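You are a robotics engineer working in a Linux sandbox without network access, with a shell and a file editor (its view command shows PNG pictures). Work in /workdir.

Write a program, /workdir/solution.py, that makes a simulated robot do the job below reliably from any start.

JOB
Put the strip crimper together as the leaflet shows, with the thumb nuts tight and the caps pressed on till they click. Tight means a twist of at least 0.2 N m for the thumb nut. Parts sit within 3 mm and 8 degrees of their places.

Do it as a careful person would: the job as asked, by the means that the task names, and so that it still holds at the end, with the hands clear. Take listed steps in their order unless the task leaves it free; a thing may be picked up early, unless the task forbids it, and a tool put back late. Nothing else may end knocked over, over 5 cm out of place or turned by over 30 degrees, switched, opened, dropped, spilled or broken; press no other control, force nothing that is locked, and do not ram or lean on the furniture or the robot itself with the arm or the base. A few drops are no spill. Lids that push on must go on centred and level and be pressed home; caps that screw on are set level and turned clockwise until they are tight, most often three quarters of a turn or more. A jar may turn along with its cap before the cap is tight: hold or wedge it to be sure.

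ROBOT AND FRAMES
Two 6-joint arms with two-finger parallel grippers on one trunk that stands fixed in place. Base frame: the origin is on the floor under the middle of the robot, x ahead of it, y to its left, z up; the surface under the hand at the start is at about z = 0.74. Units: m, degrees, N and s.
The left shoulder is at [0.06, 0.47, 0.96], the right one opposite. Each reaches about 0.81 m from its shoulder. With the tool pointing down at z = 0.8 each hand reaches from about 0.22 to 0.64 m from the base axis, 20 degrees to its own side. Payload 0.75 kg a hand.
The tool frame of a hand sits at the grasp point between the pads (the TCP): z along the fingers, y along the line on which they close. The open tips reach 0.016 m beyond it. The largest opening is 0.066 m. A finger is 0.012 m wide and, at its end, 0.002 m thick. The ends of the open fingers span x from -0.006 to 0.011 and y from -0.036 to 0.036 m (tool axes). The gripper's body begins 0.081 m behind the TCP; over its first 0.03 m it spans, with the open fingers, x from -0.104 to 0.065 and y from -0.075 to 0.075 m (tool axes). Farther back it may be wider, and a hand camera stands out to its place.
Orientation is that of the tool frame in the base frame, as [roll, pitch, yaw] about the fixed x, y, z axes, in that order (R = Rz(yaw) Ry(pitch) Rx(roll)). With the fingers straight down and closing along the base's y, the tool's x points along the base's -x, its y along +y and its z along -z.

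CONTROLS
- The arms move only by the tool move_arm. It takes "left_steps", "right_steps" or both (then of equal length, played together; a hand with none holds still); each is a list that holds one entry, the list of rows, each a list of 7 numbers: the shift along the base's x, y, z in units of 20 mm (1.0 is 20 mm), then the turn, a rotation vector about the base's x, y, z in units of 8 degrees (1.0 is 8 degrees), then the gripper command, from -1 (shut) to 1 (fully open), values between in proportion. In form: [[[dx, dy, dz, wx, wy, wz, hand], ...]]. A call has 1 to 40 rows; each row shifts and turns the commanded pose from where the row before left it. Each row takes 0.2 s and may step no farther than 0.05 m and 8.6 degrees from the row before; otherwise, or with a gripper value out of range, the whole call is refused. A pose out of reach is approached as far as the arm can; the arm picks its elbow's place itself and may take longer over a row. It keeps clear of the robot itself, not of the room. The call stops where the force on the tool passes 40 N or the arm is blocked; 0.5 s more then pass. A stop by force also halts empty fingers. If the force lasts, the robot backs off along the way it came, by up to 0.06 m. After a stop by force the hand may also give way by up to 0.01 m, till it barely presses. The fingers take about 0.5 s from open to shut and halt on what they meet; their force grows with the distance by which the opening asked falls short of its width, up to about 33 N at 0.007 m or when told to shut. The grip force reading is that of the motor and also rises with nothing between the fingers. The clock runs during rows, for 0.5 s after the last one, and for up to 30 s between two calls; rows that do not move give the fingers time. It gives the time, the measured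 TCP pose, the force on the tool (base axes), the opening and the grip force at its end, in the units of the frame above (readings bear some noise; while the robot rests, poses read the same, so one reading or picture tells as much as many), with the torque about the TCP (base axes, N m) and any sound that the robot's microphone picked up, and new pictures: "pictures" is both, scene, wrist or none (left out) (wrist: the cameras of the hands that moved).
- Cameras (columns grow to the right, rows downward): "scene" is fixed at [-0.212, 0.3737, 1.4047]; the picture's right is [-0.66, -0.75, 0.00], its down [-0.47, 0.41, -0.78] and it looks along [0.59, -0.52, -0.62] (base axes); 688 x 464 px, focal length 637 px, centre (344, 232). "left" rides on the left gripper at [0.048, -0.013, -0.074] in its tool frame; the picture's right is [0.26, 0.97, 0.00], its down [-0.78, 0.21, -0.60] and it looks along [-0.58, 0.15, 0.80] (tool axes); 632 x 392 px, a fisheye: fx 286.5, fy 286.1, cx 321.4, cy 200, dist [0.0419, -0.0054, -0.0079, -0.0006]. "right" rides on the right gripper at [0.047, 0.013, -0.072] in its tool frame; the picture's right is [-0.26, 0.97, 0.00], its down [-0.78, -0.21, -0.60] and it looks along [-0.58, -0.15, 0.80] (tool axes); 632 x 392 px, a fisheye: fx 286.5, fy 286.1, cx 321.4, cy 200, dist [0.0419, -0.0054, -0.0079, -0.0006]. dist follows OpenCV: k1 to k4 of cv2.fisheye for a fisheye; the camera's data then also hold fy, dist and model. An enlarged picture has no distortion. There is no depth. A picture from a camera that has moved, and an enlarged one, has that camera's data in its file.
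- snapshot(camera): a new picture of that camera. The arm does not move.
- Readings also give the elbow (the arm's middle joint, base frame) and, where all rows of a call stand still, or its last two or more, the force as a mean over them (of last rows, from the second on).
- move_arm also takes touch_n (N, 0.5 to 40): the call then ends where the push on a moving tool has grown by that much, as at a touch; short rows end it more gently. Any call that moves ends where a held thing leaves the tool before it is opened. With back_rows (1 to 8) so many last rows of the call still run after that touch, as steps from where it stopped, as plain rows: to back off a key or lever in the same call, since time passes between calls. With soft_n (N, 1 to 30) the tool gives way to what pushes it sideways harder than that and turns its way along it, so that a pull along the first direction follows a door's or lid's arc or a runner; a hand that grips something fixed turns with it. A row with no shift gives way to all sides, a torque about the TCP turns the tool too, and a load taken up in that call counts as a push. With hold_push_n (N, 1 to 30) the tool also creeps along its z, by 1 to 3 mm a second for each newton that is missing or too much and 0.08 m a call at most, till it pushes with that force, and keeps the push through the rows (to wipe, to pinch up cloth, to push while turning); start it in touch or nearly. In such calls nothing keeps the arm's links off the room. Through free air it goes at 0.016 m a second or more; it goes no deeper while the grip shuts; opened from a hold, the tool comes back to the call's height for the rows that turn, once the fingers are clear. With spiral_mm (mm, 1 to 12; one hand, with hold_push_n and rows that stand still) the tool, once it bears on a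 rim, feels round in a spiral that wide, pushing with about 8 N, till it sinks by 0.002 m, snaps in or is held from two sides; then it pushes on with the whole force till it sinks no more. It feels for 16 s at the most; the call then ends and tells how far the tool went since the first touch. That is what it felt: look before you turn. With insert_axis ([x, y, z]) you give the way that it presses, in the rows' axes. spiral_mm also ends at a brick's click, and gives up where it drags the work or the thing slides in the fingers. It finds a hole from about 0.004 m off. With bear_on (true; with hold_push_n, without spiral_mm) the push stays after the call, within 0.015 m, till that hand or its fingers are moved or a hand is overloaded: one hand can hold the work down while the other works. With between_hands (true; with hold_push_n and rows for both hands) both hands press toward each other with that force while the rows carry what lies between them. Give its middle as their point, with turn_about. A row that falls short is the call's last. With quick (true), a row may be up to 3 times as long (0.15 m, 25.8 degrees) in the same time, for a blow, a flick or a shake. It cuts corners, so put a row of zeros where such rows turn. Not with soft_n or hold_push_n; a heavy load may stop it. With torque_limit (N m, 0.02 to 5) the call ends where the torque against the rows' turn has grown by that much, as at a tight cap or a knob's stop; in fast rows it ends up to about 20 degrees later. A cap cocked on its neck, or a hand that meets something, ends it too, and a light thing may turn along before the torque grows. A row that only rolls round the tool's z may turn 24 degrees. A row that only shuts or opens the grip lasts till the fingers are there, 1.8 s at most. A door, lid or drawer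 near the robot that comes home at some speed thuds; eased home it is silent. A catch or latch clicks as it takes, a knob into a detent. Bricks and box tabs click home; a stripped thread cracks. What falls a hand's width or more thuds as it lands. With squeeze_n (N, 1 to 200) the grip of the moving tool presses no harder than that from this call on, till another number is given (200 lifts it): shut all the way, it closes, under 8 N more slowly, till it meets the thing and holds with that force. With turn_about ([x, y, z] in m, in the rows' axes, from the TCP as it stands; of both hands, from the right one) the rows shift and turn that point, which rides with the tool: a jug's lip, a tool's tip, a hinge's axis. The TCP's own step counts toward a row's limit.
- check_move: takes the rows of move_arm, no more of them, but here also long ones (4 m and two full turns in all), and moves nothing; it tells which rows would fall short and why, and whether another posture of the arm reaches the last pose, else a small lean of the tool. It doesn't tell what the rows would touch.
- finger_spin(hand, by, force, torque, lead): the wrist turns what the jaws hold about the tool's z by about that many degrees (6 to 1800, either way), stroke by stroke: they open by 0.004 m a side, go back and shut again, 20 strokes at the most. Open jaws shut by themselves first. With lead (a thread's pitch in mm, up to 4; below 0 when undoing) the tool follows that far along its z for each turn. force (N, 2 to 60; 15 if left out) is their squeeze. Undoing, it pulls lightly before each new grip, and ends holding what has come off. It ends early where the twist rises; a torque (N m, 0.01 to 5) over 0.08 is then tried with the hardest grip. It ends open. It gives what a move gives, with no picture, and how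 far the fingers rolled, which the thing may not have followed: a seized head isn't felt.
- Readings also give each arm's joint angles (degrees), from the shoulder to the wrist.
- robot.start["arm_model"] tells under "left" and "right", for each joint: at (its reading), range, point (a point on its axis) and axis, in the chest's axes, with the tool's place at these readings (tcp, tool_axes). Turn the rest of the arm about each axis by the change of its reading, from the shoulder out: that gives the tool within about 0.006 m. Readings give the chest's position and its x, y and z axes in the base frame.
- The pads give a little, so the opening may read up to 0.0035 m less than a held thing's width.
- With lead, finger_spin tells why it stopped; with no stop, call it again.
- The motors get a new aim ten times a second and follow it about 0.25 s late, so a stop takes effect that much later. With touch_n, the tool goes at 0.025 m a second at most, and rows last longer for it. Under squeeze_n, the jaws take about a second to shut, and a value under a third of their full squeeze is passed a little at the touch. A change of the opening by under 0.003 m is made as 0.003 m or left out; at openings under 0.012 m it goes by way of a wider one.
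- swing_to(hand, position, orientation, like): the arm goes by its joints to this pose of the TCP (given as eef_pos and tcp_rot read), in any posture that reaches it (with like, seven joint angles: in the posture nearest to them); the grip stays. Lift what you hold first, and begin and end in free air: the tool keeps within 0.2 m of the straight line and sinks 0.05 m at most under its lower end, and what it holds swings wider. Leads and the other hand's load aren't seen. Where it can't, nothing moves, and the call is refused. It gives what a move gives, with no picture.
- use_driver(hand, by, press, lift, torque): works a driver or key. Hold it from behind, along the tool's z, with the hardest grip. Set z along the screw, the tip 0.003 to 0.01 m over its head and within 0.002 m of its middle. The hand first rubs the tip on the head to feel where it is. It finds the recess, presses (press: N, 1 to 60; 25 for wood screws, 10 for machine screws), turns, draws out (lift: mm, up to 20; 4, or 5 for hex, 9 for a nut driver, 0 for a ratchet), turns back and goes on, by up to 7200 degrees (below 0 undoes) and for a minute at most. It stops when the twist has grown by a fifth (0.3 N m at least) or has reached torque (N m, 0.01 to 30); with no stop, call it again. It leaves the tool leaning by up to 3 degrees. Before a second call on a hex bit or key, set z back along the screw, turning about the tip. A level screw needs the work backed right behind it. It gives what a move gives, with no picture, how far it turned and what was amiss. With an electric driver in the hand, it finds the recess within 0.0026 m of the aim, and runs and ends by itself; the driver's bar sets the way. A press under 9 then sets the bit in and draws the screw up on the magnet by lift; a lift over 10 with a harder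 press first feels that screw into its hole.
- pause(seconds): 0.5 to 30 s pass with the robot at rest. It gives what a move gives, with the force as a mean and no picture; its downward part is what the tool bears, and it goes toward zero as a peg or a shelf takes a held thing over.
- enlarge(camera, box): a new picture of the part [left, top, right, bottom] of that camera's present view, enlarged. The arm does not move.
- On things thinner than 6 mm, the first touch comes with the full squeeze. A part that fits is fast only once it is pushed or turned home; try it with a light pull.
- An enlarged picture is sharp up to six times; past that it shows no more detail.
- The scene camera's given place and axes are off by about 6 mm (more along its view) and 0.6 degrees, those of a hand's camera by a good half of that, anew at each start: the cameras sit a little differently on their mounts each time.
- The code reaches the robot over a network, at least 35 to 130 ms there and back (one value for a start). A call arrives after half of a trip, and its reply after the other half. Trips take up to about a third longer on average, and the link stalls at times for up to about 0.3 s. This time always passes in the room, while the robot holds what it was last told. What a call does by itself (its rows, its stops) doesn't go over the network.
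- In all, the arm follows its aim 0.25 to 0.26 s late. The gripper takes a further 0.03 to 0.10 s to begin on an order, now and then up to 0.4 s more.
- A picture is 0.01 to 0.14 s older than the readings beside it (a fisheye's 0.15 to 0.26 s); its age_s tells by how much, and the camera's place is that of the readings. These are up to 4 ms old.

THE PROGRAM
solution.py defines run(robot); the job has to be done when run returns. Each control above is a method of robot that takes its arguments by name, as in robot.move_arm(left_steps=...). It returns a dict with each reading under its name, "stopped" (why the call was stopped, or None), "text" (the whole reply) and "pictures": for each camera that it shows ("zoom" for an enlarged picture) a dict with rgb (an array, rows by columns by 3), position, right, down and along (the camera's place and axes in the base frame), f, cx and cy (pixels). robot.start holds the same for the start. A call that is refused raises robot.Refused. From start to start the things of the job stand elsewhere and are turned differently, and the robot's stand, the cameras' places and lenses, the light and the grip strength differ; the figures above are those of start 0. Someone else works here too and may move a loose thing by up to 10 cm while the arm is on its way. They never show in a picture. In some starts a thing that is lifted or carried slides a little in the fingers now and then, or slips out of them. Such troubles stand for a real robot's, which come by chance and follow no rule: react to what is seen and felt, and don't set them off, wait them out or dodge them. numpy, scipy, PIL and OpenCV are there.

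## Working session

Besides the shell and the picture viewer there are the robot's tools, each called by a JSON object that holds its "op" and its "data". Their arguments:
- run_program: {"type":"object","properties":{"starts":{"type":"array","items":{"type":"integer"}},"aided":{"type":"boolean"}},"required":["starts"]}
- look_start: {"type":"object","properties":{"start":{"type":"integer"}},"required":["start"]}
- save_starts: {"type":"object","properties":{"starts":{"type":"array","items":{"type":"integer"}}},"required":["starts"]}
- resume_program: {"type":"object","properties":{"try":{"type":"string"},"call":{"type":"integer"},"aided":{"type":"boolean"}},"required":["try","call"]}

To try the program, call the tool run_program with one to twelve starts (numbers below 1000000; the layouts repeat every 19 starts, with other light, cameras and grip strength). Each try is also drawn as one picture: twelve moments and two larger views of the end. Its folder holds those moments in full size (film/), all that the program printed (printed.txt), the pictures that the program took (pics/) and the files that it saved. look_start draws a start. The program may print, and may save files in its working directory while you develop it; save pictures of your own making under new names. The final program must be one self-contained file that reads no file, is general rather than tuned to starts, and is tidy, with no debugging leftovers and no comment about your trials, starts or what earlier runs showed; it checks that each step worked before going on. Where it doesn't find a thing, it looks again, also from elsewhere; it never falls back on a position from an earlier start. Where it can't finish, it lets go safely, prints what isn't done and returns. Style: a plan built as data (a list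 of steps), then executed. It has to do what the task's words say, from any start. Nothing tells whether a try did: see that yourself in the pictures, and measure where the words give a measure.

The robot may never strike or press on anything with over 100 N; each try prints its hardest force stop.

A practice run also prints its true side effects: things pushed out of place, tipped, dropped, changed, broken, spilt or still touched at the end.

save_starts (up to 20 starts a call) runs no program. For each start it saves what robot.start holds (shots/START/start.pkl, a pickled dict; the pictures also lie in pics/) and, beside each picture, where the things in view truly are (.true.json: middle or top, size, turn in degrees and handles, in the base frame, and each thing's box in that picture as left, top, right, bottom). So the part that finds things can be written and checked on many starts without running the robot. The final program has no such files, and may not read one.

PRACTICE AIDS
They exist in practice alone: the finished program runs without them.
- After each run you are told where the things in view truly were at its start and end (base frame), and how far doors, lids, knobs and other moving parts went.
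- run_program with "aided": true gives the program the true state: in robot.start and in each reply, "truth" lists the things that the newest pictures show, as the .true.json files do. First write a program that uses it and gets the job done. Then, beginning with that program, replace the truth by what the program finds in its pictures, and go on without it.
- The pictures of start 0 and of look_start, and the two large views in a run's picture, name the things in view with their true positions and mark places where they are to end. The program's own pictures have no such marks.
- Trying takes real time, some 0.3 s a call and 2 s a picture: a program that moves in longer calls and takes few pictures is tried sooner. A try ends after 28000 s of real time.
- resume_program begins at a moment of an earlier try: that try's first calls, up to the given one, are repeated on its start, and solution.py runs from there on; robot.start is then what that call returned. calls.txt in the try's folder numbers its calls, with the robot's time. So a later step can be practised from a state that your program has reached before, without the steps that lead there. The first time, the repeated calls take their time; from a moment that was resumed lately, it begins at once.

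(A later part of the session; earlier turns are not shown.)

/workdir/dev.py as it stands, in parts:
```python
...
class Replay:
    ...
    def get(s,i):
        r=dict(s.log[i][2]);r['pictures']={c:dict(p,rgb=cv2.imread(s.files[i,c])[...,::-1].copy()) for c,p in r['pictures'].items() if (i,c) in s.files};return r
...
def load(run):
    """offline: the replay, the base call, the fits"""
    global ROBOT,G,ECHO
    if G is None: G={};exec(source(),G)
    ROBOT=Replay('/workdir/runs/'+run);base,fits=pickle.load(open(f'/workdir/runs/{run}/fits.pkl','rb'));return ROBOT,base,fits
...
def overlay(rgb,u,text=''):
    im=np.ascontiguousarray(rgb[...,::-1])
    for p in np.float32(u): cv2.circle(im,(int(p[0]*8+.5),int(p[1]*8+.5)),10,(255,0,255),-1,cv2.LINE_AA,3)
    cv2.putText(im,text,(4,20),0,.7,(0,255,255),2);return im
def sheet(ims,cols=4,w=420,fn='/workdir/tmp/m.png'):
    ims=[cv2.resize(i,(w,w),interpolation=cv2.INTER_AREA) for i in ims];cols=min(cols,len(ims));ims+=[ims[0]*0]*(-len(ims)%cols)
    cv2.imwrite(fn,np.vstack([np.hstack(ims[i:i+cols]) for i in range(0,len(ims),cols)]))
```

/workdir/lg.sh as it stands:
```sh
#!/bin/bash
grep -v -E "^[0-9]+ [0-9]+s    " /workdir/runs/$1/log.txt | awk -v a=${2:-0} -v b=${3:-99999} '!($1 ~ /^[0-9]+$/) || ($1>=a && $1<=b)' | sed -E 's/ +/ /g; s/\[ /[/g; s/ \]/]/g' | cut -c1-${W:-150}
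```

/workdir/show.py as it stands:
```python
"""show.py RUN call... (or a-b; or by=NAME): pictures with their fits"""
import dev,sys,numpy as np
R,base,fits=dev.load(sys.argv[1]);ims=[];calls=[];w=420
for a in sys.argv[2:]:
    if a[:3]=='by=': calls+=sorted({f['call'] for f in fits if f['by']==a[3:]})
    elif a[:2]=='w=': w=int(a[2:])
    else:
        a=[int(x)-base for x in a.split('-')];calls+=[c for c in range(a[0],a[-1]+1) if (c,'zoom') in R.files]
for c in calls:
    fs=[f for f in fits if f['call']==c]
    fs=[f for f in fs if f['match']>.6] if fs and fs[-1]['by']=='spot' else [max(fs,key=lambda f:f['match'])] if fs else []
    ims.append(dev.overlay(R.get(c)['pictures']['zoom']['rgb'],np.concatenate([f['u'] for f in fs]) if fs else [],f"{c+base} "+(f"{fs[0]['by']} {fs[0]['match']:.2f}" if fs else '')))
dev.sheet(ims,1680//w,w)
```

{"op": "run_program", "data": {"starts": [192,201,203,194,196,199,200,202,204,207,208,191]}}

```text
start 192: the program ran to its end; ended at 926 s after 729 calls; force stops 0; side effects: cr nut2 is still touched; picture: runs/019_start192/film.png
truly, at the start (base frame, m): crimper base middle [0.486, -0.121, 0.784], turned -22.0 degrees; steel bush middle [0.566, 0.067, 0.761], turned -84.0 degrees; bronze collar middle [0.417, 0.052, 0.748], turned -84.0 degrees; spacer sleeve middle [0.307, 0.207, 0.757], turned -126.0 degrees; guide roller middle [0.484, 0.248, 0.759], turned 102.0 degrees; bronze collar middle [0.405, -0.295, 0.748], turned -90.0 degrees; spacer sleeve middle [0.405, -0.347, 0.761], turned -90.0 degrees; guide roller middle [0.371, -0.517, 0.755], turned -84.0 degrees; plain fluted roller middle [0.49, 0.069, 0.756], turned -84.0 degrees; driving roller middle [0.472, -0.305, 0.767], turned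 -90.0 degrees; bridge plate middle [0.56, -0.375, 0.756], turned -90.0 degrees; turning knob middle [0.472, -0.385, 0.754], turned -90.0 degrees; guide cap middle [0.463, 0.356, 0.746], turned 178.0 degrees; guide cap middle [0.469, -0.434, 0.75], turned 161.0 degrees; thumb nut middle [0.393, 0.243, 0.751], turned -160.0 degrees; thumb nut middle [0.422, 0.143, 0.751], turned 72.0 degrees
truly, at the end (base frame, m): crimper base middle [0.424, -0.118, 0.784], turned -17.0 degrees; bronze collar middle [0.451, -0.103, 0.76], turned 178.0 degrees; spacer sleeve middle [0.505, -0.12, 0.773], turned -63.0 degrees; guide roller middle [0.436, -0.162, 0.771], turned 35.0 degrees; bronze collar middle [0.409, -0.091, 0.76], turned -47.0 degrees; spacer sleeve middle [0.356, -0.075, 0.773], turned -17.0 degrees; guide roller middle [0.391, -0.148, 0.771], turned -88.0 degrees; plain fluted roller middle [0.41, -0.09, 0.777], turned -167.0 degrees; driving roller middle [0.452, -0.104, 0.788], turned -116.0 degrees; bridge plate middle [0.431, -0.097, 0.793], turned -17.0 degrees; turning knob middle [0.473, -0.385, 0.754], turned -91.0 degrees; guide cap middle [0.435, -0.162, 0.793], turned -1.0 degrees; guide cap middle [0.39, -0.148, 0.793], turned -158.0 degrees; thumb nut middle [0.393, 0.243, 0.751], turned -160.0 degrees; thumb nut middle [0.313, 0.005, 0.747], turned 55.0 degrees; thumb nut middle [0.302, 0.422, 0.955], turned 116.0 degrees
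Stopped: no way to set the thumb nut down. Not done: thumb nut, thumb nut, thumb nut, knob, red cap.
A part could not be set down: no way to set the thumb nut down.

start 201: the program ran to its end; ended at 1541 s after 1159 calls; force stops 0; side effects: none; picture: runs/019_start201/film.png
truly, at the start (base frame, m): crimper base middle [0.422, -0.1, 0.784], turned 64.0 degrees; steel bush middle [0.505, 0.085, 0.761], turned -90.0 degrees; bronze collar middle [0.355, 0.085, 0.748], turned -90.0 degrees; spacer sleeve middle [0.367, 0.352, 0.757], turned -35.0 degrees; guide roller middle [0.317, 0.191, 0.759], turned -113.0 degrees; bronze collar middle [0.318, -0.287, 0.748], turned -89.0 degrees; spacer sleeve middle [0.32, -0.339, 0.761], turned -89.0 degrees; guide roller middle [0.311, -0.454, 0.759], turned -75.0 degrees; plain fluted roller middle [0.43, 0.095, 0.756], turned -90.0 degrees; driving roller middle [0.385, -0.295, 0.767], turned -89.0 degrees; bridge plate middle [0.475, -0.363, 0.756], turned -89.0 degrees; turning knob middle [0.374, -0.422, 0.754], turned -107.0 degrees; guide cap middle [0.425, 0.155, 0.75], turned -120.0 degrees; guide cap middle [0.34, -0.539, 0.746], turned 112.0 degrees; thumb nut middle [0.28, 0.346, 0.747], turned -47.0 degrees; thumb nut middle [0.423, 0.248, 0.751], turned -147.0 degrees
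truly, at the end (base frame, m): crimper base middle [0.4, -0.102, 0.784], turned 72.0 degrees; bronze collar middle [0.386, -0.074, 0.76], turned -100.0 degrees; spacer sleeve middle [0.403, -0.021, 0.773], turned -35.0 degrees; guide roller middle [0.443, -0.091, 0.771], turned -173.0 degrees; bronze collar middle [0.372, -0.116, 0.76], turned -108.0 degrees; spacer sleeve middle [0.355, -0.169, 0.773], turned -68.0 degrees; guide roller middle [0.429, -0.136, 0.771], turned -85.0 degrees; plain fluted roller middle [0.372, -0.117, 0.777], turned -118.0 degrees; driving roller middle [0.386, -0.075, 0.788], turned -48.0 degrees; bridge plate middle [0.379, -0.096, 0.793], turned 72.0 degrees; turning knob middle [0.386, -0.075, 0.81], turned 72.0 degrees; guide cap middle [0.443, -0.092, 0.793], turned 149.0 degrees; thumb nut middle [0.372, -0.116, 0.804], turned -128.0 degrees; thumb nut middle [0.403, -0.021, 0.804], turned 134.0 degrees; thumb nut middle [0.355, -0.169, 0.804], turned -63.0 degrees; axle cap middle [0.386, -0.074, 0.828], turned -27.0 degrees
The strip crimper is assembled.

start 203: the program ran to its end; ended at 1550 s after 1161 calls; force stops 0; side effects: none; picture: runs/019_start203/film.png
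truly, at the start (base frame, m): crimper base middle [0.404, -0.116, 0.784], turned 24.0 degrees; steel bush middle [0.505, 0.085, 0.761], turned -90.0 degrees; bronze collar middle [0.355, 0.085, 0.748], turned -90.0 degrees; spacer sleeve middle [0.315, 0.142, 0.761], turned -2.0 degrees; guide roller middle [0.288, 0.202, 0.755], turned 92.0 degrees; bronze collar middle [0.333, -0.286, 0.748], turned -90.0 degrees; spacer sleeve middle [0.332, -0.338, 0.761], turned -90.0 degrees; guide roller middle [0.313, -0.387, 0.759], turned 27.0 degrees; plain fluted roller middle [0.43, 0.095, 0.756], turned -90.0 degrees; driving roller middle [0.4, -0.296, 0.767], turned -90.0 degrees; bridge plate middle [0.487, -0.367, 0.756], turned -90.0 degrees; turning knob middle [0.479, -0.54, 0.75], turned -12.0 degrees; guide cap middle [0.333, 0.204, 0.75], turned -62.0 degrees; guide cap middle [0.409, -0.449, 0.75], turned -28.0 degrees; thumb nut middle [0.448, 0.186, 0.751], turned 60.0 degrees; thumb nut middle [0.356, 0.245, 0.751], turned -109.0 degrees
truly, at the end (base frame, m): crimper base middle [0.404, -0.116, 0.784], turned 24.0 degrees; bronze collar middle [0.415, -0.087, 0.76], turned -130.0 degrees; spacer sleeve middle [0.466, -0.064, 0.773], turned 32.0 degrees; guide roller middle [0.441, -0.141, 0.771], turned -3.0 degrees; bronze collar middle [0.375, -0.105, 0.76], turned -157.0 degrees; spacer sleeve middle [0.324, -0.127, 0.773], turned -36.0 degrees; guide roller middle [0.398, -0.16, 0.771], turned 32.0 degrees; plain fluted roller middle [0.376, -0.104, 0.777], turned -146.0 degrees; driving roller middle [0.415, -0.087, 0.788], turned -76.0 degrees; bridge plate middle [0.395, -0.096, 0.793], turned 24.0 degrees; turning knob middle [0.415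, -0.087, 0.81], turned 104.0 degrees; guide cap middle [0.441, -0.141, 0.793], turned 180.0 degrees; guide cap middle [0.398, -0.16, 0.793], turned 6.0 degrees; thumb nut middle [0.324, -0.128, 0.804], turned 63.0 degrees; thumb nut middle [0.466, -0.064, 0.804], turned 151.0 degrees; thumb nut middle [0.375, -0.105, 0.804], turned 88.0 degrees
The strip crimper is assembled.

start 194: the program ran to its end; ended at 1394 s after 1064 calls; force stops 0; side effects: none; picture: runs/019_start194/film.png
truly, at the start (base frame, m): crimper base middle [0.343, -0.149, 0.784], turned -97.0 degrees; steel bush middle [0.455, 0.035, 0.761], turned -90.0 degrees; bronze collar middle [0.305, 0.035, 0.748], turned -90.0 degrees; spacer sleeve middle [0.315, 0.158, 0.761], turned 118.0 degrees; guide roller middle [0.318, 0.297, 0.755], turned 144.0 degrees; bronze collar middle [0.305, -0.345, 0.748], turned -90.0 degrees; spacer sleeve middle [0.305, -0.397, 0.761], turned -90.0 degrees; guide roller middle [0.316, -0.503, 0.759], turned 93.0 degrees; plain fluted roller middle [0.38, 0.045, 0.756], turned -90.0 degrees; driving roller middle [0.372, -0.355, 0.767], turned -90.0 degrees; bridge plate middle [0.46, -0.425, 0.756], turned -90.0 degrees; turning knob middle [0.438, -0.586, 0.75], turned 46.0 degrees; guide cap middle [0.397, 0.162, 0.75], turned 150.0 degrees; guide cap middle [0.329, -0.639, 0.746], turned -26.0 degrees; thumb nut middle [0.373, 0.307, 0.747], turned 147.0 degrees; thumb nut middle [0.37, 0.215, 0.751], turned -32.0 degrees
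truly, at the end (base frame, m): crimper base middle [0.34, -0.149, 0.784], turned -95.0 degrees; steel bush middle [0.364, -0.129, 0.773], turned -109.0 degrees; bronze collar middle [0.36, -0.172, 0.76], turned -85.0 degrees; spacer sleeve middle [0.355, -0.229, 0.773], turned 63.0 degrees; guide roller middle [0.3, -0.169, 0.771], turned -162.0 degrees; bronze collar middle [0.364, -0.13, 0.76], turned 2.0 degrees; spacer sleeve middle [0.369, -0.073, 0.773], turned -46.0 degrees; guide roller middle [0.305, -0.123, 0.771], turned -153.0 degrees; plain fluted roller middle [0.365, -0.13, 0.777], turned -85.0 degrees; driving roller middle [0.36, -0.172, 0.788], turned -55.0 degrees; bridge plate middle [0.362, -0.151, 0.793], turned -95.0 degrees; turning knob middle [0.438, -0.586, 0.75], turned 46.0 degrees; guide cap middle [0.3, -0.169, 0.793], turned 105.0 degrees; guide cap middle [0.304, -0.122, 0.793], turned 94.0 degrees; thumb nut middle [0.369, -0.073, 0.804], turned 47.0 degrees; thumb nut middle [0.218, 0.01, 0.747], turned -64.0 degrees
Stopped: it found no way there; nothing moved. Not done: thumb nut, knob, red cap.
The hand could not be taken clear: it found no way there; nothing moved.

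start 196: the program ran to its end; ended at 2592 s after 1579 calls; force stops 0; side effects: none; picture: runs/019_start196/film.png
truly, at the start (base frame, m): crimper base middle [0.375, -0.108, 0.784], turned -77.0 degrees; steel bush middle [0.505, 0.085, 0.761], turned -90.0 degrees; bronze collar middle [0.355, 0.085, 0.748], turned -90.0 degrees; spacer sleeve middle [0.36, 0.215, 0.761], turned -60.0 degrees; guide roller middle [0.32, 0.176, 0.759], turned 12.0 degrees; bronze collar middle [0.355, -0.295, 0.748], turned -90.0 degrees; spacer sleeve middle [0.355, -0.347, 0.761], turned -90.0 degrees; guide roller middle [0.342, -0.436, 0.759], turned -105.0 degrees; plain fluted roller middle [0.43, 0.095, 0.756], turned -90.0 degrees; driving roller middle [0.422, -0.305, 0.767], turned -90.0 degrees; bridge plate middle [0.51, -0.375, 0.756], turned -90.0 degrees; turning knob middle [0.442, -0.477, 0.754], turned 9.0 degrees; guide cap middle [0.394, 0.241, 0.75], turned -11.0 degrees; guide cap middle [0.417, -0.419, 0.75], turned -177.0 degrees; thumb nut middle [0.448, 0.245, 0.751], turned 138.0 degrees; thumb nut middle [0.37, 0.347, 0.747], turned -78.0 degrees
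truly, at the end (base frame, m): crimper base middle [0.374, -0.108, 0.784], turned -77.0 degrees; steel bush middle [0.39, -0.081, 0.773], turned -97.0 degrees; bronze collar middle [0.401, -0.123, 0.76], turned -107.0 degrees; spacer sleeve middle [0.413, -0.179, 0.773], turned -176.0 degrees; guide roller middle [0.342, -0.139, 0.771], turned 64.0 degrees; bronze collar middle [0.391, -0.081, 0.76], turned -77.0 degrees; spacer sleeve middle [0.377, -0.026, 0.773], turned -37.0 degrees; guide roller middle [0.332, -0.093, 0.771], turned -2.0 degrees; plain fluted roller middle [0.39, -0.081, 0.777], turned -126.0 degrees; driving roller middle [0.401, -0.124, 0.788], turned -36.0 degrees; bridge plate middle [0.396, -0.102, 0.793], turned -77.0 degrees; turning knob middle [0.442, -0.477, 0.754], turned 9.0 degrees; guide cap middle [0.343, -0.139, 0.793], turned -50.0 degrees; guide cap middle [0.332, -0.093, 0.793], turned -14.0 degrees; thumb nut middle [0.391, -0.081, 0.804], turned 171.0 degrees; thumb nut middle [0.028, 0.216, 0.053], turned 80.0 degrees
Stopped: no thumb nut is to be seen. Not done: thumb nut, knob, red cap.

start 199: the program ran to its end; ended at 1758 s after 1399 calls; force stops 0; side effects: none; picture: runs/019_start199/film.png
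truly, at the start (base frame, m): crimper base middle [0.439, -0.228, 0.784], turned -163.0 degrees; steel bush middle [0.494, -0.006, 0.761], turned -86.0 degrees; bronze collar middle [0.344, -0.017, 0.748], turned -86.0 degrees; spacer sleeve middle [0.377, 0.067, 0.761], turned 178.0 degrees; guide roller middle [0.364, 0.139, 0.759], turned 48.0 degrees; bronze collar middle [0.342, -0.383, 0.748], turned -92.0 degrees; spacer sleeve middle [0.34, -0.435, 0.761], turned -92.0 degrees; guide roller middle [0.461, -0.632, 0.755], turned -111.0 degrees; plain fluted roller middle [0.418, -0.002, 0.756], turned -86.0 degrees; driving roller middle [0.408, -0.396, 0.767], turned -92.0 degrees; bridge plate middle [0.493, -0.469, 0.756], turned -92.0 degrees; turning knob middle [0.34, -0.621, 0.75], turned -22.0 degrees; guide cap middle [0.314, 0.177, 0.75], turned -143.0 degrees; guide cap middle [0.352, -0.545, 0.75], turned -92.0 degrees; thumb nut middle [0.309, 0.107, 0.751], turned -137.0 degrees; thumb nut middle [0.429, 0.053, 0.751], turned 27.0 degrees
truly, at the end (base frame, m): crimper base middle [0.44, -0.231, 0.784], turned -163.0 degrees; bronze collar middle [0.425, -0.258, 0.76], turned -88.0 degrees; spacer sleeve middle [0.372, -0.275, 0.773], turned 105.0 degrees; guide roller middle [0.406, -0.202, 0.771], turned 25.0 degrees; bronze collar middle [0.467, -0.246, 0.76], turned -46.0 degrees; spacer sleeve middle [0.521, -0.229, 0.773], turned -76.0 degrees; guide roller middle [0.451, -0.188, 0.771], turned -35.0 degrees; plain fluted roller middle [0.467, -0.245, 0.777], turned -133.0 degrees; driving roller middle [0.425, -0.258, 0.788], turned -103.0 degrees; bridge plate middle [0.446, -0.252, 0.793], turned -163.0 degrees; turning knob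 middle [0.426, -0.259, 0.81], turned 77.0 degrees; guide cap middle [0.406, -0.202, 0.793], turned 152.0 degrees; guide cap middle [0.451, -0.188, 0.793], turned -13.0 degrees; thumb nut middle [0.467, -0.245, 0.804], turned 123.0 degrees; thumb nut middle [0.521, -0.229, 0.804], turned -93.0 degrees; thumb nut middle [0.372, -0.275, 0.804], turned 176.0 degrees
The strip crimper is assembled.

start 200: the program ran to its end; ended at 646 s after 509 calls; force stops 1, the hardest at 40 N; side effects: cr guide cap1 on the floor; picture: runs/019_start200/film.png
truly, at the start (base frame, m): crimper base middle [0.445, -0.19, 0.784], turned 17.0 degrees; steel bush middle [0.513, -0.025, 0.761], turned -88.0 degrees; bronze collar middle [0.363, -0.031, 0.748], turned -88.0 degrees; spacer sleeve middle [0.438, 0.071, 0.761], turned -91.0 degrees; guide roller middle [0.291, 0.214, 0.755], turned -83.0 degrees; bronze collar middle [0.365, -0.382, 0.748], turned -90.0 degrees; spacer sleeve middle [0.365, -0.434, 0.761], turned -90.0 degrees; guide roller middle [0.312, -0.669, 0.755], turned -178.0 degrees; plain fluted roller middle [0.438, -0.018, 0.756], turned -88.0 degrees; driving roller middle [0.432, -0.393, 0.767], turned -90.0 degrees; bridge plate middle [0.52, -0.463, 0.756], turned -90.0 degrees; turning knob middle [0.432, -0.473, 0.754], turned -90.0 degrees; guide cap middle [0.319, 0.048, 0.75], turned -45.0 degrees; guide cap middle [0.337, -0.602, 0.746], turned -114.0 degrees; thumb nut middle [0.455, 0.269, 0.747], turned -22.0 degrees; thumb nut middle [0.371, 0.242, 0.747], turned 12.0 degrees
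truly, at the end (base frame, m): crimper base middle [0.487, -0.035, 0.784], turned 36.0 degrees; steel bush middle [0.457, -0.029, 0.773], turned -71.0 degrees; bronze collar middle [0.492, -0.004, 0.76], turned -33.0 degrees; spacer sleeve middle [0.537, 0.029, 0.773], turned -129.0 degrees; guide roller middle [0.529, -0.051, 0.771], turned -179.0 degrees; bronze collar middle [0.457, -0.029, 0.76], turned -64.0 degrees; spacer sleeve middle [0.411, -0.063, 0.773], turned -15.0 degrees; guide roller middle [0.491, -0.079, 0.771], turned -103.0 degrees; plain fluted roller middle [0.457, -0.029, 0.777], turned -134.0 degrees; driving roller middle [0.492, -0.004, 0.788], turned 15.0 degrees; bridge plate middle [0.634, -0.432, 0.743], turned -97.0 degrees; turning knob middle [0.601, -0.23, 0.769], turned -142.0 degrees; guide cap middle [0.305, 0.112, 0.75], turned -23.0 degrees; thumb nut middle [0.433, 0.327, 0.747], turned -39.0 degrees; thumb nut middle [0.348, 0.29, 0.747], turned -43.0 degrees; thumb nut middle [0.51, 0.203, 0.751], turned -66.0 degrees
Stopped: the base is not to be seen. Not done: green cap, green cap, bridge plate, thumb nut, thumb nut, thumb nut, knob, red cap.

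start 202: the program ran to its end; ended at 1130 s after 887 calls; force stops 0; side effects: none; picture: runs/019_start202/film.png
truly, at the start (base frame, m): crimper base middle [0.495, -0.268, 0.784], turned 9.0 degrees; steel bush middle [0.565, -0.071, 0.761], turned -90.0 degrees; bronze collar middle [0.415, -0.072, 0.748], turned -90.0 degrees; spacer sleeve middle [0.372, 0.095, 0.761], turned -27.0 degrees; guide roller middle [0.42, 0.211, 0.755], turned -156.0 degrees; bronze collar middle [0.406, -0.427, 0.748], turned -93.0 degrees; spacer sleeve middle [0.404, -0.479, 0.761], turned -93.0 degrees; guide roller middle [0.472, -0.507, 0.759], turned 38.0 degrees; plain fluted roller middle [0.49, -0.061, 0.756], turned -90.0 degrees; driving roller middle [0.473, -0.441, 0.767], turned -93.0 degrees; bridge plate middle [0.557, -0.515, 0.756], turned -93.0 degrees; turning knob middle [0.366, -0.685, 0.75], turned 144.0 degrees; guide cap middle [0.321, 0.061, 0.746], turned 172.0 degrees; guide cap middle [0.477, -0.689, 0.746], turned 5.0 degrees; thumb nut middle [0.407, 0.006, 0.751], turned 18.0 degrees; thumb nut middle [0.316, 0.106, 0.747], turned -27.0 degrees
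truly, at the end (base frame, m): crimper base middle [0.511, -0.257, 0.784], turned 2.0 degrees; bronze collar middle [0.532, -0.234, 0.76], turned -86.0 degrees; spacer sleeve middle [0.588, -0.232, 0.773], turned -105.0 degrees; guide roller middle [0.536, -0.294, 0.771], turned 78.0 degrees; bronze collar middle [0.488, -0.236, 0.76], turned -69.0 degrees; spacer sleeve middle [0.432, -0.238, 0.773], turned -51.0 degrees; guide roller middle [0.489, -0.296, 0.771], turned 52.0 degrees; plain fluted roller middle [0.488, -0.236, 0.777], turned -68.0 degrees; driving roller middle [0.532, -0.235, 0.788], turned -37.0 degrees; bridge plate middle [0.51, -0.235, 0.793], turned 2.0 degrees; turning knob middle [0.366, -0.685, 0.75], turned 144.0 degrees; guide cap middle [0.536, -0.294, 0.793], turned 105.0 degrees; guide cap middle [0.489, -0.296, 0.793], turned 7.0 degrees; thumb nut middle [0.489, -0.236, 0.804], turned 18.0 degrees; thumb nut middle [0.432, -0.238, 0.804], turned -102.0 degrees; thumb nut middle [0.524, 0.171, 0.747], turned 136.0 degrees
Stopped: the base is not to be seen. Not done: thumb nut, thumb nut, knob, red cap.

start 204: the program ran to its end; ended at 1516 s after 1147 calls; force stops 0; side effects: none; picture: runs/019_start204/film.png
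truly, at the start (base frame, m): crimper base middle [0.375, -0.159, 0.784], turned 21.0 degrees; steel bush middle [0.455, 0.035, 0.761], turned -90.0 degrees; bronze collar middle [0.305, 0.035, 0.748], turned -90.0 degrees; spacer sleeve middle [0.274, 0.173, 0.761], turned 116.0 degrees; guide roller middle [0.358, 0.172, 0.759], turned -57.0 degrees; bronze collar middle [0.292, -0.338, 0.748], turned -88.0 degrees; spacer sleeve middle [0.294, -0.39, 0.761], turned -88.0 degrees; guide roller middle [0.394, -0.446, 0.759], turned 65.0 degrees; plain fluted roller middle [0.38, 0.045, 0.756], turned -90.0 degrees; driving roller middle [0.359, -0.346, 0.767], turned -88.0 degrees; bridge plate middle [0.45, -0.412, 0.756], turned -88.0 degrees; turning knob middle [0.318, -0.63, 0.75], turned 69.0 degrees; guide cap middle [0.396, 0.099, 0.75], turned -119.0 degrees; guide cap middle [0.33, -0.508, 0.75], turned -43.0 degrees; thumb nut middle [0.354, 0.12, 0.751], turned 180.0 degrees; thumb nut middle [0.391, 0.277, 0.747], turned -92.0 degrees
truly, at the end (base frame, m): crimper base middle [0.367, -0.162, 0.784], turned 23.0 degrees; steel bush middle [0.338, -0.15, 0.773], turned -112.0 degrees; bronze collar middle [0.379, -0.132, 0.76], turned 5.0 degrees; spacer sleeve middle [0.431, -0.11, 0.773], turned 81.0 degrees; guide roller middle [0.404, -0.187, 0.771], turned -162.0 degrees; bronze collar middle [0.339, -0.15, 0.76], turned -54.0 degrees; spacer sleeve middle [0.287, -0.173, 0.773], turned -33.0 degrees; guide roller middle [0.361, -0.206, 0.771], turned 90.0 degrees; plain fluted roller middle [0.338, -0.15, 0.777], turned -67.0 degrees; driving roller middle [0.379, -0.133, 0.788], turned -76.0 degrees; bridge plate middle [0.359, -0.141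, 0.793], turned 23.0 degrees; turning knob middle [0.378, -0.133, 0.81], turned 164.0 degrees; guide cap middle [0.404, -0.187, 0.793], turned -164.0 degrees; guide cap middle [0.361, -0.206, 0.793], turned -18.0 degrees; thumb nut middle [0.43, -0.11, 0.804], turned 69.0 degrees; thumb nut middle [0.287, -0.173, 0.804], turned -141.0 degrees
The strip crimper is assembled.

start 207: the program ran to its end; ended at 877 s after 674 calls; force stops 0; side effects: none; picture: runs/019_start207/film.png
truly, at the start (base frame, m): crimper base middle [0.393, -0.213, 0.784], turned 128.0 degrees; steel bush middle [0.518, -0.016, 0.761], turned -89.0 degrees; bronze collar middle [0.368, -0.018, 0.748], turned -89.0 degrees; spacer sleeve middle [0.339, 0.266, 0.757], turned -2.0 degrees; guide roller middle [0.346, 0.215, 0.755], turned 52.0 degrees; bronze collar middle [0.355, -0.395, 0.748], turned -90.0 degrees; spacer sleeve middle [0.355, -0.447, 0.761], turned -90.0 degrees; guide roller middle [0.311, -0.634, 0.755], turned -28.0 degrees; plain fluted roller middle [0.442, -0.007, 0.756], turned -89.0 degrees; driving roller middle [0.422, -0.405, 0.767], turned -90.0 degrees; bridge plate middle [0.51, -0.475, 0.756], turned -90.0 degrees; turning knob middle [0.343, -0.564, 0.754], turned 78.0 degrees; guide cap middle [0.422, 0.072, 0.75], turned 2.0 degrees; guide cap middle [0.412, -0.615, 0.746], turned -35.0 degrees; thumb nut middle [0.271, 0.235, 0.747], turned -4.0 degrees; thumb nut middle [0.333, 0.151, 0.751], turned -20.0 degrees
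truly, at the end (base frame, m): crimper base middle [0.394, -0.207, 0.784], turned 130.0 degrees; steel bush middle [0.391, -0.238, 0.773], turned -172.0 degrees; bronze collar middle [0.363, -0.204, 0.76], turned -110.0 degrees; spacer sleeve middle [0.327, -0.162, 0.773], turned 18.0 degrees; guide roller middle [0.408, -0.165, 0.771], turned 10.0 degrees; bronze collar middle [0.391, -0.238, 0.76], turned -91.0 degrees; spacer sleeve middle [0.427, -0.28, 0.773], turned -98.0 degrees; guide roller middle [0.438, -0.2, 0.771], turned 41.0 degrees; plain fluted roller middle [0.391, -0.238, 0.777], turned 179.0 degrees; driving roller middle [0.363, -0.205, 0.788], turned -10.0 degrees; bridge plate middle [0.548, -0.444, 0.743], turned -80.0 degrees; turning knob middle [0.443, -0.465, 0.775], turned 139.0 degrees; guide cap middle [0.438, -0.201, 0.793], turned -98.0 degrees; guide cap middle [0.338, -0.543, 0.751], turned -118.0 degrees; thumb nut middle [0.271, 0.235, 0.747], turned -4.0 degrees; thumb nut middle [0.333, 0.151, 0.751], turned -20.0 degrees
Stopped: the green cap is not where it was. Not done: green cap, bridge plate, thumb nut, thumb nut, thumb nut, knob, red cap.

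start 208: the program ran to its end; ended at 1442 s after 1101 calls; force stops 0; side effects: none; picture: runs/019_start208/film.png
truly, at the start (base frame, m): crimper base middle [0.462, -0.208, 0.784], turned 158.0 degrees; steel bush middle [0.505, -0.015, 0.761], turned -90.0 degrees; bronze collar middle [0.355, -0.015, 0.748], turned -90.0 degrees; spacer sleeve middle [0.336, 0.248, 0.757], turned 78.0 degrees; guide roller middle [0.316, 0.14, 0.759], turned -145.0 degrees; bronze collar middle [0.355, -0.387, 0.748], turned -90.0 degrees; spacer sleeve middle [0.355, -0.439, 0.761], turned -90.0 degrees; guide roller middle [0.52, -0.624, 0.755], turned -13.0 degrees; plain fluted roller middle [0.43, -0.005, 0.756], turned -90.0 degrees; driving roller middle [0.422, -0.397, 0.767], turned -90.0 degrees; bridge plate middle [0.51, -0.468, 0.756], turned -90.0 degrees; turning knob middle [0.422, -0.477, 0.754], turned -90.0 degrees; guide cap middle [0.393, 0.126, 0.75], turned -157.0 degrees; guide cap middle [0.327, -0.484, 0.75], turned 12.0 degrees; thumb nut middle [0.455, 0.052, 0.751], turned -49.0 degrees; thumb nut middle [0.398, 0.064, 0.751], turned 88.0 degrees
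truly, at the end (base frame, m): crimper base middle [0.451, -0.213, 0.784], turned 154.0 degrees; bronze collar middle [0.422, -0.223, 0.76], turned -126.0 degrees; spacer sleeve middle [0.371, -0.199, 0.773], turned 3.0 degrees; guide roller middle [0.446, -0.169, 0.771], turned 169.0 degrees; bronze collar middle [0.461, -0.242, 0.76], turned -67.0 degrees; spacer sleeve middle [0.512, -0.266, 0.773], turned -96.0 degrees; guide roller middle [0.488, -0.189, 0.771], turned 31.0 degrees; plain fluted roller middle [0.462, -0.242, 0.777], turned 155.0 degrees; driving roller middle [0.422, -0.223, 0.788], turned -76.0 degrees; bridge plate middle [0.442, -0.232, 0.793], turned 154.0 degrees; turning knob middle [0.422, -0.223, 0.81], turned -76.0 degrees; guide cap middle [0.446, -0.168, 0.793], turned 147.0 degrees; guide cap middle [0.488, -0.189, 0.793], turned 96.0 degrees; thumb nut middle [0.512, -0.266, 0.804], turned 115.0 degrees; thumb nut middle [0.461, -0.242, 0.804], turned -100.0 degrees; thumb nut middle [0.371, -0.199, 0.804], turned 57.0 degrees
The strip crimper is assembled.

start 191: the program ran to its end; ended at 65 s after 50 calls; force stops 0; side effects: none; picture: runs/019_start191/film.png
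truly, at the start (base frame, m): crimper base middle [0.381, -0.162, 0.784], turned -135.0 degrees; steel bush middle [0.502, 0.034, 0.761], turned -89.0 degrees; bronze collar middle [0.352, 0.032, 0.748], turned -89.0 degrees; spacer sleeve middle [0.316, 0.199, 0.761], turned -167.0 degrees; guide roller middle [0.311, 0.129, 0.759], turned 145.0 degrees; bronze collar middle [0.355, -0.345, 0.748], turned -90.0 degrees; spacer sleeve middle [0.355, -0.397, 0.761], turned -90.0 degrees; guide roller middle [0.32, -0.526, 0.759], turned -74.0 degrees; plain fluted roller middle [0.427, 0.043, 0.756], turned -89.0 degrees; driving roller middle [0.422, -0.355, 0.767], turned -90.0 degrees; bridge plate middle [0.51, -0.425, 0.756], turned -90.0 degrees; turning knob middle [0.414, -0.445, 0.754], turned -48.0 degrees; guide cap middle [0.388, 0.107, 0.75], turned 68.0 degrees; guide cap middle [0.41, -0.507, 0.75], turned -131.0 degrees; thumb nut middle [0.385, 0.159, 0.751], turned 11.0 degrees; thumb nut middle [0.319, 0.28, 0.747], turned 73.0 degrees
truly, at the end (base frame, m): crimper base middle [0.381, -0.162, 0.784], turned -135.0 degrees; steel bush middle [0.502, 0.034, 0.761], turned -89.0 degrees; bronze collar middle [0.352, 0.032, 0.748], turned -89.0 degrees; spacer sleeve middle [0.316, 0.199, 0.761], turned -167.0 degrees; guide roller middle [0.311, 0.129, 0.759], turned 145.0 degrees; bronze collar middle [0.355, -0.345, 0.748], turned -90.0 degrees; spacer sleeve middle [0.355, -0.397, 0.761], turned -90.0 degrees; guide roller middle [0.32, -0.526, 0.759], turned -74.0 degrees; plain fluted roller middle [0.427, 0.043, 0.756], turned -89.0 degrees; driving roller middle [0.422, -0.355, 0.767], turned -90.0 degrees; bridge plate middle [0.51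, -0.425, 0.756], turned -90.0 degrees; turning knob middle [0.414, -0.445, 0.754], turned -48.0 degrees; guide cap middle [0.388, 0.107, 0.75], turned 68.0 degrees; guide cap middle [0.41, -0.507, 0.75], turned -131.0 degrees; thumb nut middle [0.385, 0.159, 0.751], turned 11.0 degrees; thumb nut middle [0.319, 0.28, 0.747], turned 73.0 degrees
Stopped: the base could not be measured. Not done: spacer sleeve, spacer sleeve, steel bush, bronze collar, bronze collar, plain roller, driving roller, guide roller, guide roller, green cap, green cap, bridge plate, thumb nut, thumb nut, thumb nut, knob, red cap.
```

```bash
cd /workdir
for s in 192 194 196 200 202 207 201 203 199 204 208; do echo == $s;  grep -E "TROUBLE|held\?|gone|CRASH" runs/019_start$s/log.txt | sed -E 's/ +/ /g; s/the right arm was stopped: stopped in//; s/the left arm was stopped: stopped in//' | cut -c1-110| head -14; done
```

```text
== 192
76 110s TROUBLE  row 2 (right hand): the held thing left the tool; the commanded pose is now the measured one
179 235s TROUBLE the other outer stud is out of reach
313 407s TROUBLE the bronze collar is not where it was
317 410s gone bronze collar [0.427 0.054 0.749]
383 493s TROUBLE something is in the way of the fingers at the plain roller
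702 888s gone thumb nut [0.323 0.007 0.749]
718 912s TROUBLE no way to set the thumb nut down
720 915s TROUBLE no way to set the thumb nut down
721 916s TROUBLE no way to set the thumb nut down
722 917s TROUBLE no way to set the thumb nut down
723 918s TROUBLE no way to set the thumb nut down
724 919s TROUBLE no way to set the thumb nut down
725 920s TROUBLE no way to set the thumb nut down
726 921s TROUBLE no way to set the thumb nut down
== 194
198 264s TROUBLE the bronze collar is not where it was
208 274s gone bronze collar [ 0.31 -0.348 0.748]
470 589s TROUBLE something is in the way of the fingers at the guide roller
693 867s gone thumb nut [ 0.241 -0.039 0.751]
718 903s gone thumb nut [ 0.238 -0.096 0.784]
875 1126s gone thumb nut [0.224 0.02 0.791]
979 1278s TROUBLE the thumb nut is not in its place
988 1290s gone thumb nut [0.228 0.009 0.748]
1034 1369s TROUBLE something is in the way of the fingers at the thumb nut
1057 1393s TROUBLE something is in the way of the fingers at the thumb nut
1057 1393s TROUBLE it found no way there; nothing moved
1057 1393s TROUBLE it found no way there; nothing moved
1057 1393s TROUBLE it found no way there; nothing moved
1057 1393s TROUBLE it found no way there; nothing moved
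== 196
323 456s gone driving roller [ 0.424 -0.307 0.769]
620 842s gone thumb nut [0.271 0.035 0.748]
644 883s gone thumb nut [ 0.267 -0.132 0.76 ]
662 911s TROUBLE the thumb nut stays out of reach
666 918s gone thumb nut [0.205 0.023 0.81 ]
791 1108s gone thumb nut [ 0.267 -0.13 0.748]
982 1434s TROUBLE no thumb nut is to be seen
1067 1601s TROUBLE no thumb nut is to be seen
1152 1765s TROUBLE no thumb nut is to be seen
1237 1929s TROUBLE no thumb nut is to be seen
1322 2093s TROUBLE no thumb nut is to be seen
1407 2258s TROUBLE no thumb nut is to be seen
1492 2422s TROUBLE no thumb nut is to be seen
1577 2587s TROUBLE no thumb nut is to be seen
== 200
142 197s gone steel bush [ 0.371 -0.103 0.757]
418 522s TROUBLE  row 2 (right hand): the force on the tool passed its limit at 40 N (the readings are from af
435 540s TROUBLE something is in the way of the fingers at the green cap
452 560s TROUBLE something is in the way of the fingers at the green cap
478 592s TROUBLE the base is not where it was
486 605s TROUBLE the base is not to be seen
493 617s TROUBLE the base is not to be seen
500 630s TROUBLE the base is not to be seen
507 642s TROUBLE the base is not to be seen
== 202
157 213s gone steel bush [ 0.451 -0.149 0.757]
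790 977s TROUBLE something is in the way of the fingers at the thumb nut
842 1063s TROUBLE the thumb nut is not where it was
850 1077s TROUBLE the base is not to be seen
857 1087s TROUBLE the base is not to be seen
864 1096s TROUBLE the base is not to be seen
871 1106s TROUBLE the base is not to be seen
878 1116s TROUBLE the base is not to be seen
885 1126s TROUBLE the base is not to be seen
== 207
447 575s TROUBLE something is in the way of the fingers at the green cap
472 605s TROUBLE the fingers missed the green cap
497 637s TROUBLE the green cap has slipped out of the fingers
567 722s gone green cap [ 0.435 -0.203 0.748]
580 742s TROUBLE the green cap is not where it was
593 760s TROUBLE the green cap is not where it was
606 778s TROUBLE the green cap is not where it was
619 796s TROUBLE the green cap is not where it was
632 815s TROUBLE the green cap is not where it was
645 833s TROUBLE the green cap is not where it was
658 851s TROUBLE the green cap is not where it was
671 870s TROUBLE the green cap is not where it was
== 201
430 554s TROUBLE something is in the way of the fingers at the guide roller
628 796s gone thumb nut [0.439 0.245 0.75 ]
906 1200s gone thumb nut [0.439 0.244 0.749]
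1023 1373s TROUBLE something is in the way of the fingers at the thumb nut
1041 1394s TROUBLE something is in the way of the fingers at the thumb nut
== 203
622 774s gone thumb nut [0.356 0.244 0.749]
768 984s gone thumb nut [0.447 0.185 0.749]
896 1177s gone thumb nut [0.355 0.246 0.749]
920 1212s gone thumb nut [0.29 0.01 0.745]
1036 1393s TROUBLE something is in the way of the fingers at the thumb nut
== 199
129 184s TROUBLE the spacer sleeve is not in its place
157 222s gone steel bush [ 0.445 -0.084 0.756]
473 590s TROUBLE the green cap is not where it was
483 601s gone green cap [ 0.346 -0.547 0.746]
554 692s TROUBLE something is in the way of the fingers at the green cap
700 868s TROUBLE something is in the way of the fingers at the thumb nut
730 906s TROUBLE something is in the way of the fingers at the thumb nut
808 1022s TROUBLE something is in the way of the fingers at the thumb nut
971 1248s TROUBLE the thumb nut is not where it was
1072 1369s gone thumb nut [ 0.396 -0.099 0.747]
1127 1443s TROUBLE something is in the way of the fingers at the thumb nut
1298 1652s TROUBLE the knob does not go on the shaft
== 204
408 512s TROUBLE something is in the way of the fingers at the guide roller
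576 716s TROUBLE  row 3 (right hand): the held thing left the tool; the commanded pose is now the measured one
604 757s gone thumb nut [ 0.257 -0.043 0.747]
715 922s TROUBLE the thumb nut is not where it was
== 208
165 224s gone steel bush [ 0.356 -0.09 0.756]
229 298s TROUBLE the bronze collar is not in its place
686 894s TROUBLE something is in the way of the fingers at the thumb nut
852 1128s TROUBLE the thumb nut is not in its place
```

View /workdir/runs/019_start200/film.png

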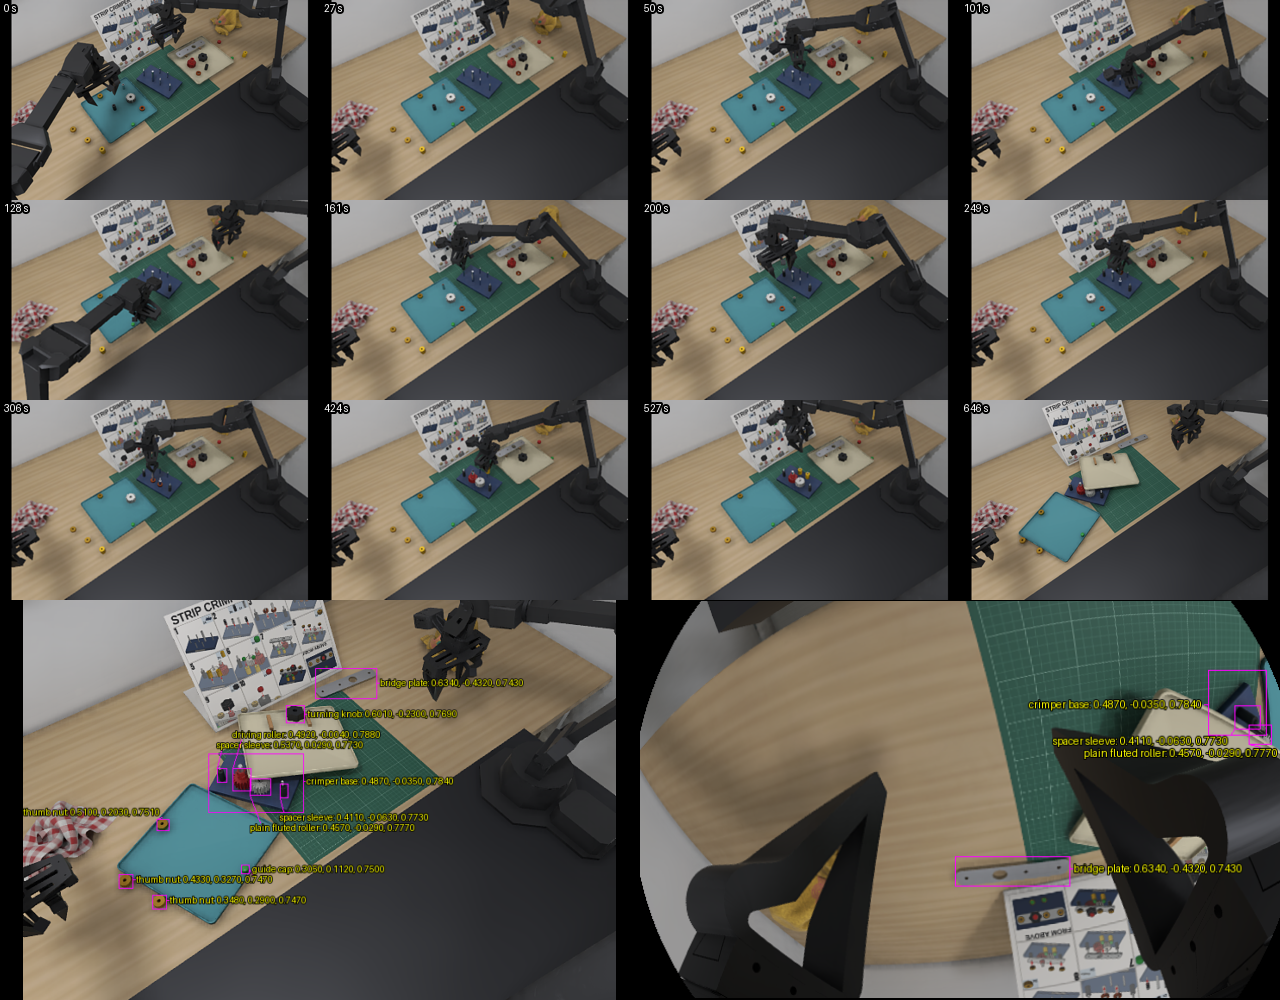

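```bash
cd /workdir; ./lg.sh 019_start200 408 480 | grep -E "^[0-9]" | grep -v -E " (base|check|far) " | cut -c1-120; ./lg.sh 019_start207 436 500 | grep -E "^[0-9]" | grep -v -E " (base|check|far) " | cut -c1-120; cat > pics.py <<'E'
"""pics.py RUN:call,call ... -> the nearest zoom pictures, in tmp/m.png"""
import dev,sys
ims=[];w=400
for a in sys.argv[1:]:
    if a[:2]=='w=': w=int(a[2:]);continue
    run,calls=a.split(':');R,base,fits=dev.load(run)
    for c in calls.split(','):
        c=min((k for k,_ in R.files if _=='zoom'),key=lambda k:abs(k+base-int(c)+.1))
        fs=[f for f in fits if f['call']==c and f['by']!='spot']
        ims.append(dev.overlay(R.get(c)['pictures']['zoom']['rgb'],max(fs,key=lambda f:f['match'])['u'] if fs else [],f'{run} {c+base}'))
dev.sheet(ims,1600//w,w)
E
python3 pics.py 019_start200:412,415,466,477 019_start207:438,441,466,497
```

```text
408 509s === step 9 green cap
411 513s grasp green cap right yaw -50 lean 0 cost 5.4
414 517s close 1 [-0.3 -0.2 0.7]
418 522s TROUBLE the right arm was stopped: stopped in row 2 (right hand): the force on the tool passed its limit at 40 
428 532s grasp green cap right yaw -30 lean 0 cost 5.4
431 536s close 1 [-0.2 -0.4 1.1]
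435 540s TROUBLE something is in the way of the fingers at the green cap
445 551s grasp green cap right yaw -70 lean 0 cost 5.3
448 555s close 0.97 [-0. -0.7 -0.2]
452 560s TROUBLE something is in the way of the fingers at the green cap
462 574s grasp green cap right yaw 0 lean 0 cost 5.6
465 577s close 1 [0. -0.3 0.2]
473 586s shut [-1.3 -0.5 -0.7] opening 0.0179 33.2
477 592s held 1 69 moved [-1.1 -1.1 -0. -1.6 -1.9 0.9] at [3. -1.84 3.78] axis [1.4 1.1]
438 564s grasp green cap right yaw -20 lean 0 cost 4.3
441 568s close 1 [-0.6 -1.3 2.2]
447 575s TROUBLE something is in the way of the fingers at the green cap
458 588s grasp green cap right yaw 10 lean 0 cost 3.7
461 592s close 1 [-0.8 -0.7 2.2]
470 602s shut [1.5 -1. -1.5] opening 0.0188 32.2
472 605s TROUBLE the fingers missed the green cap
482 616s grasp green cap right yaw 10 lean 0 cost 3.8
485 620s close 1 [-0.9 -0.6 2.6]
494 631s shut [-0.6 -0.4 -1.1] opening 0.0182 33.1
497 637s heard thud 0.0
497 637s TROUBLE the green cap has slipped out of the fingers
```

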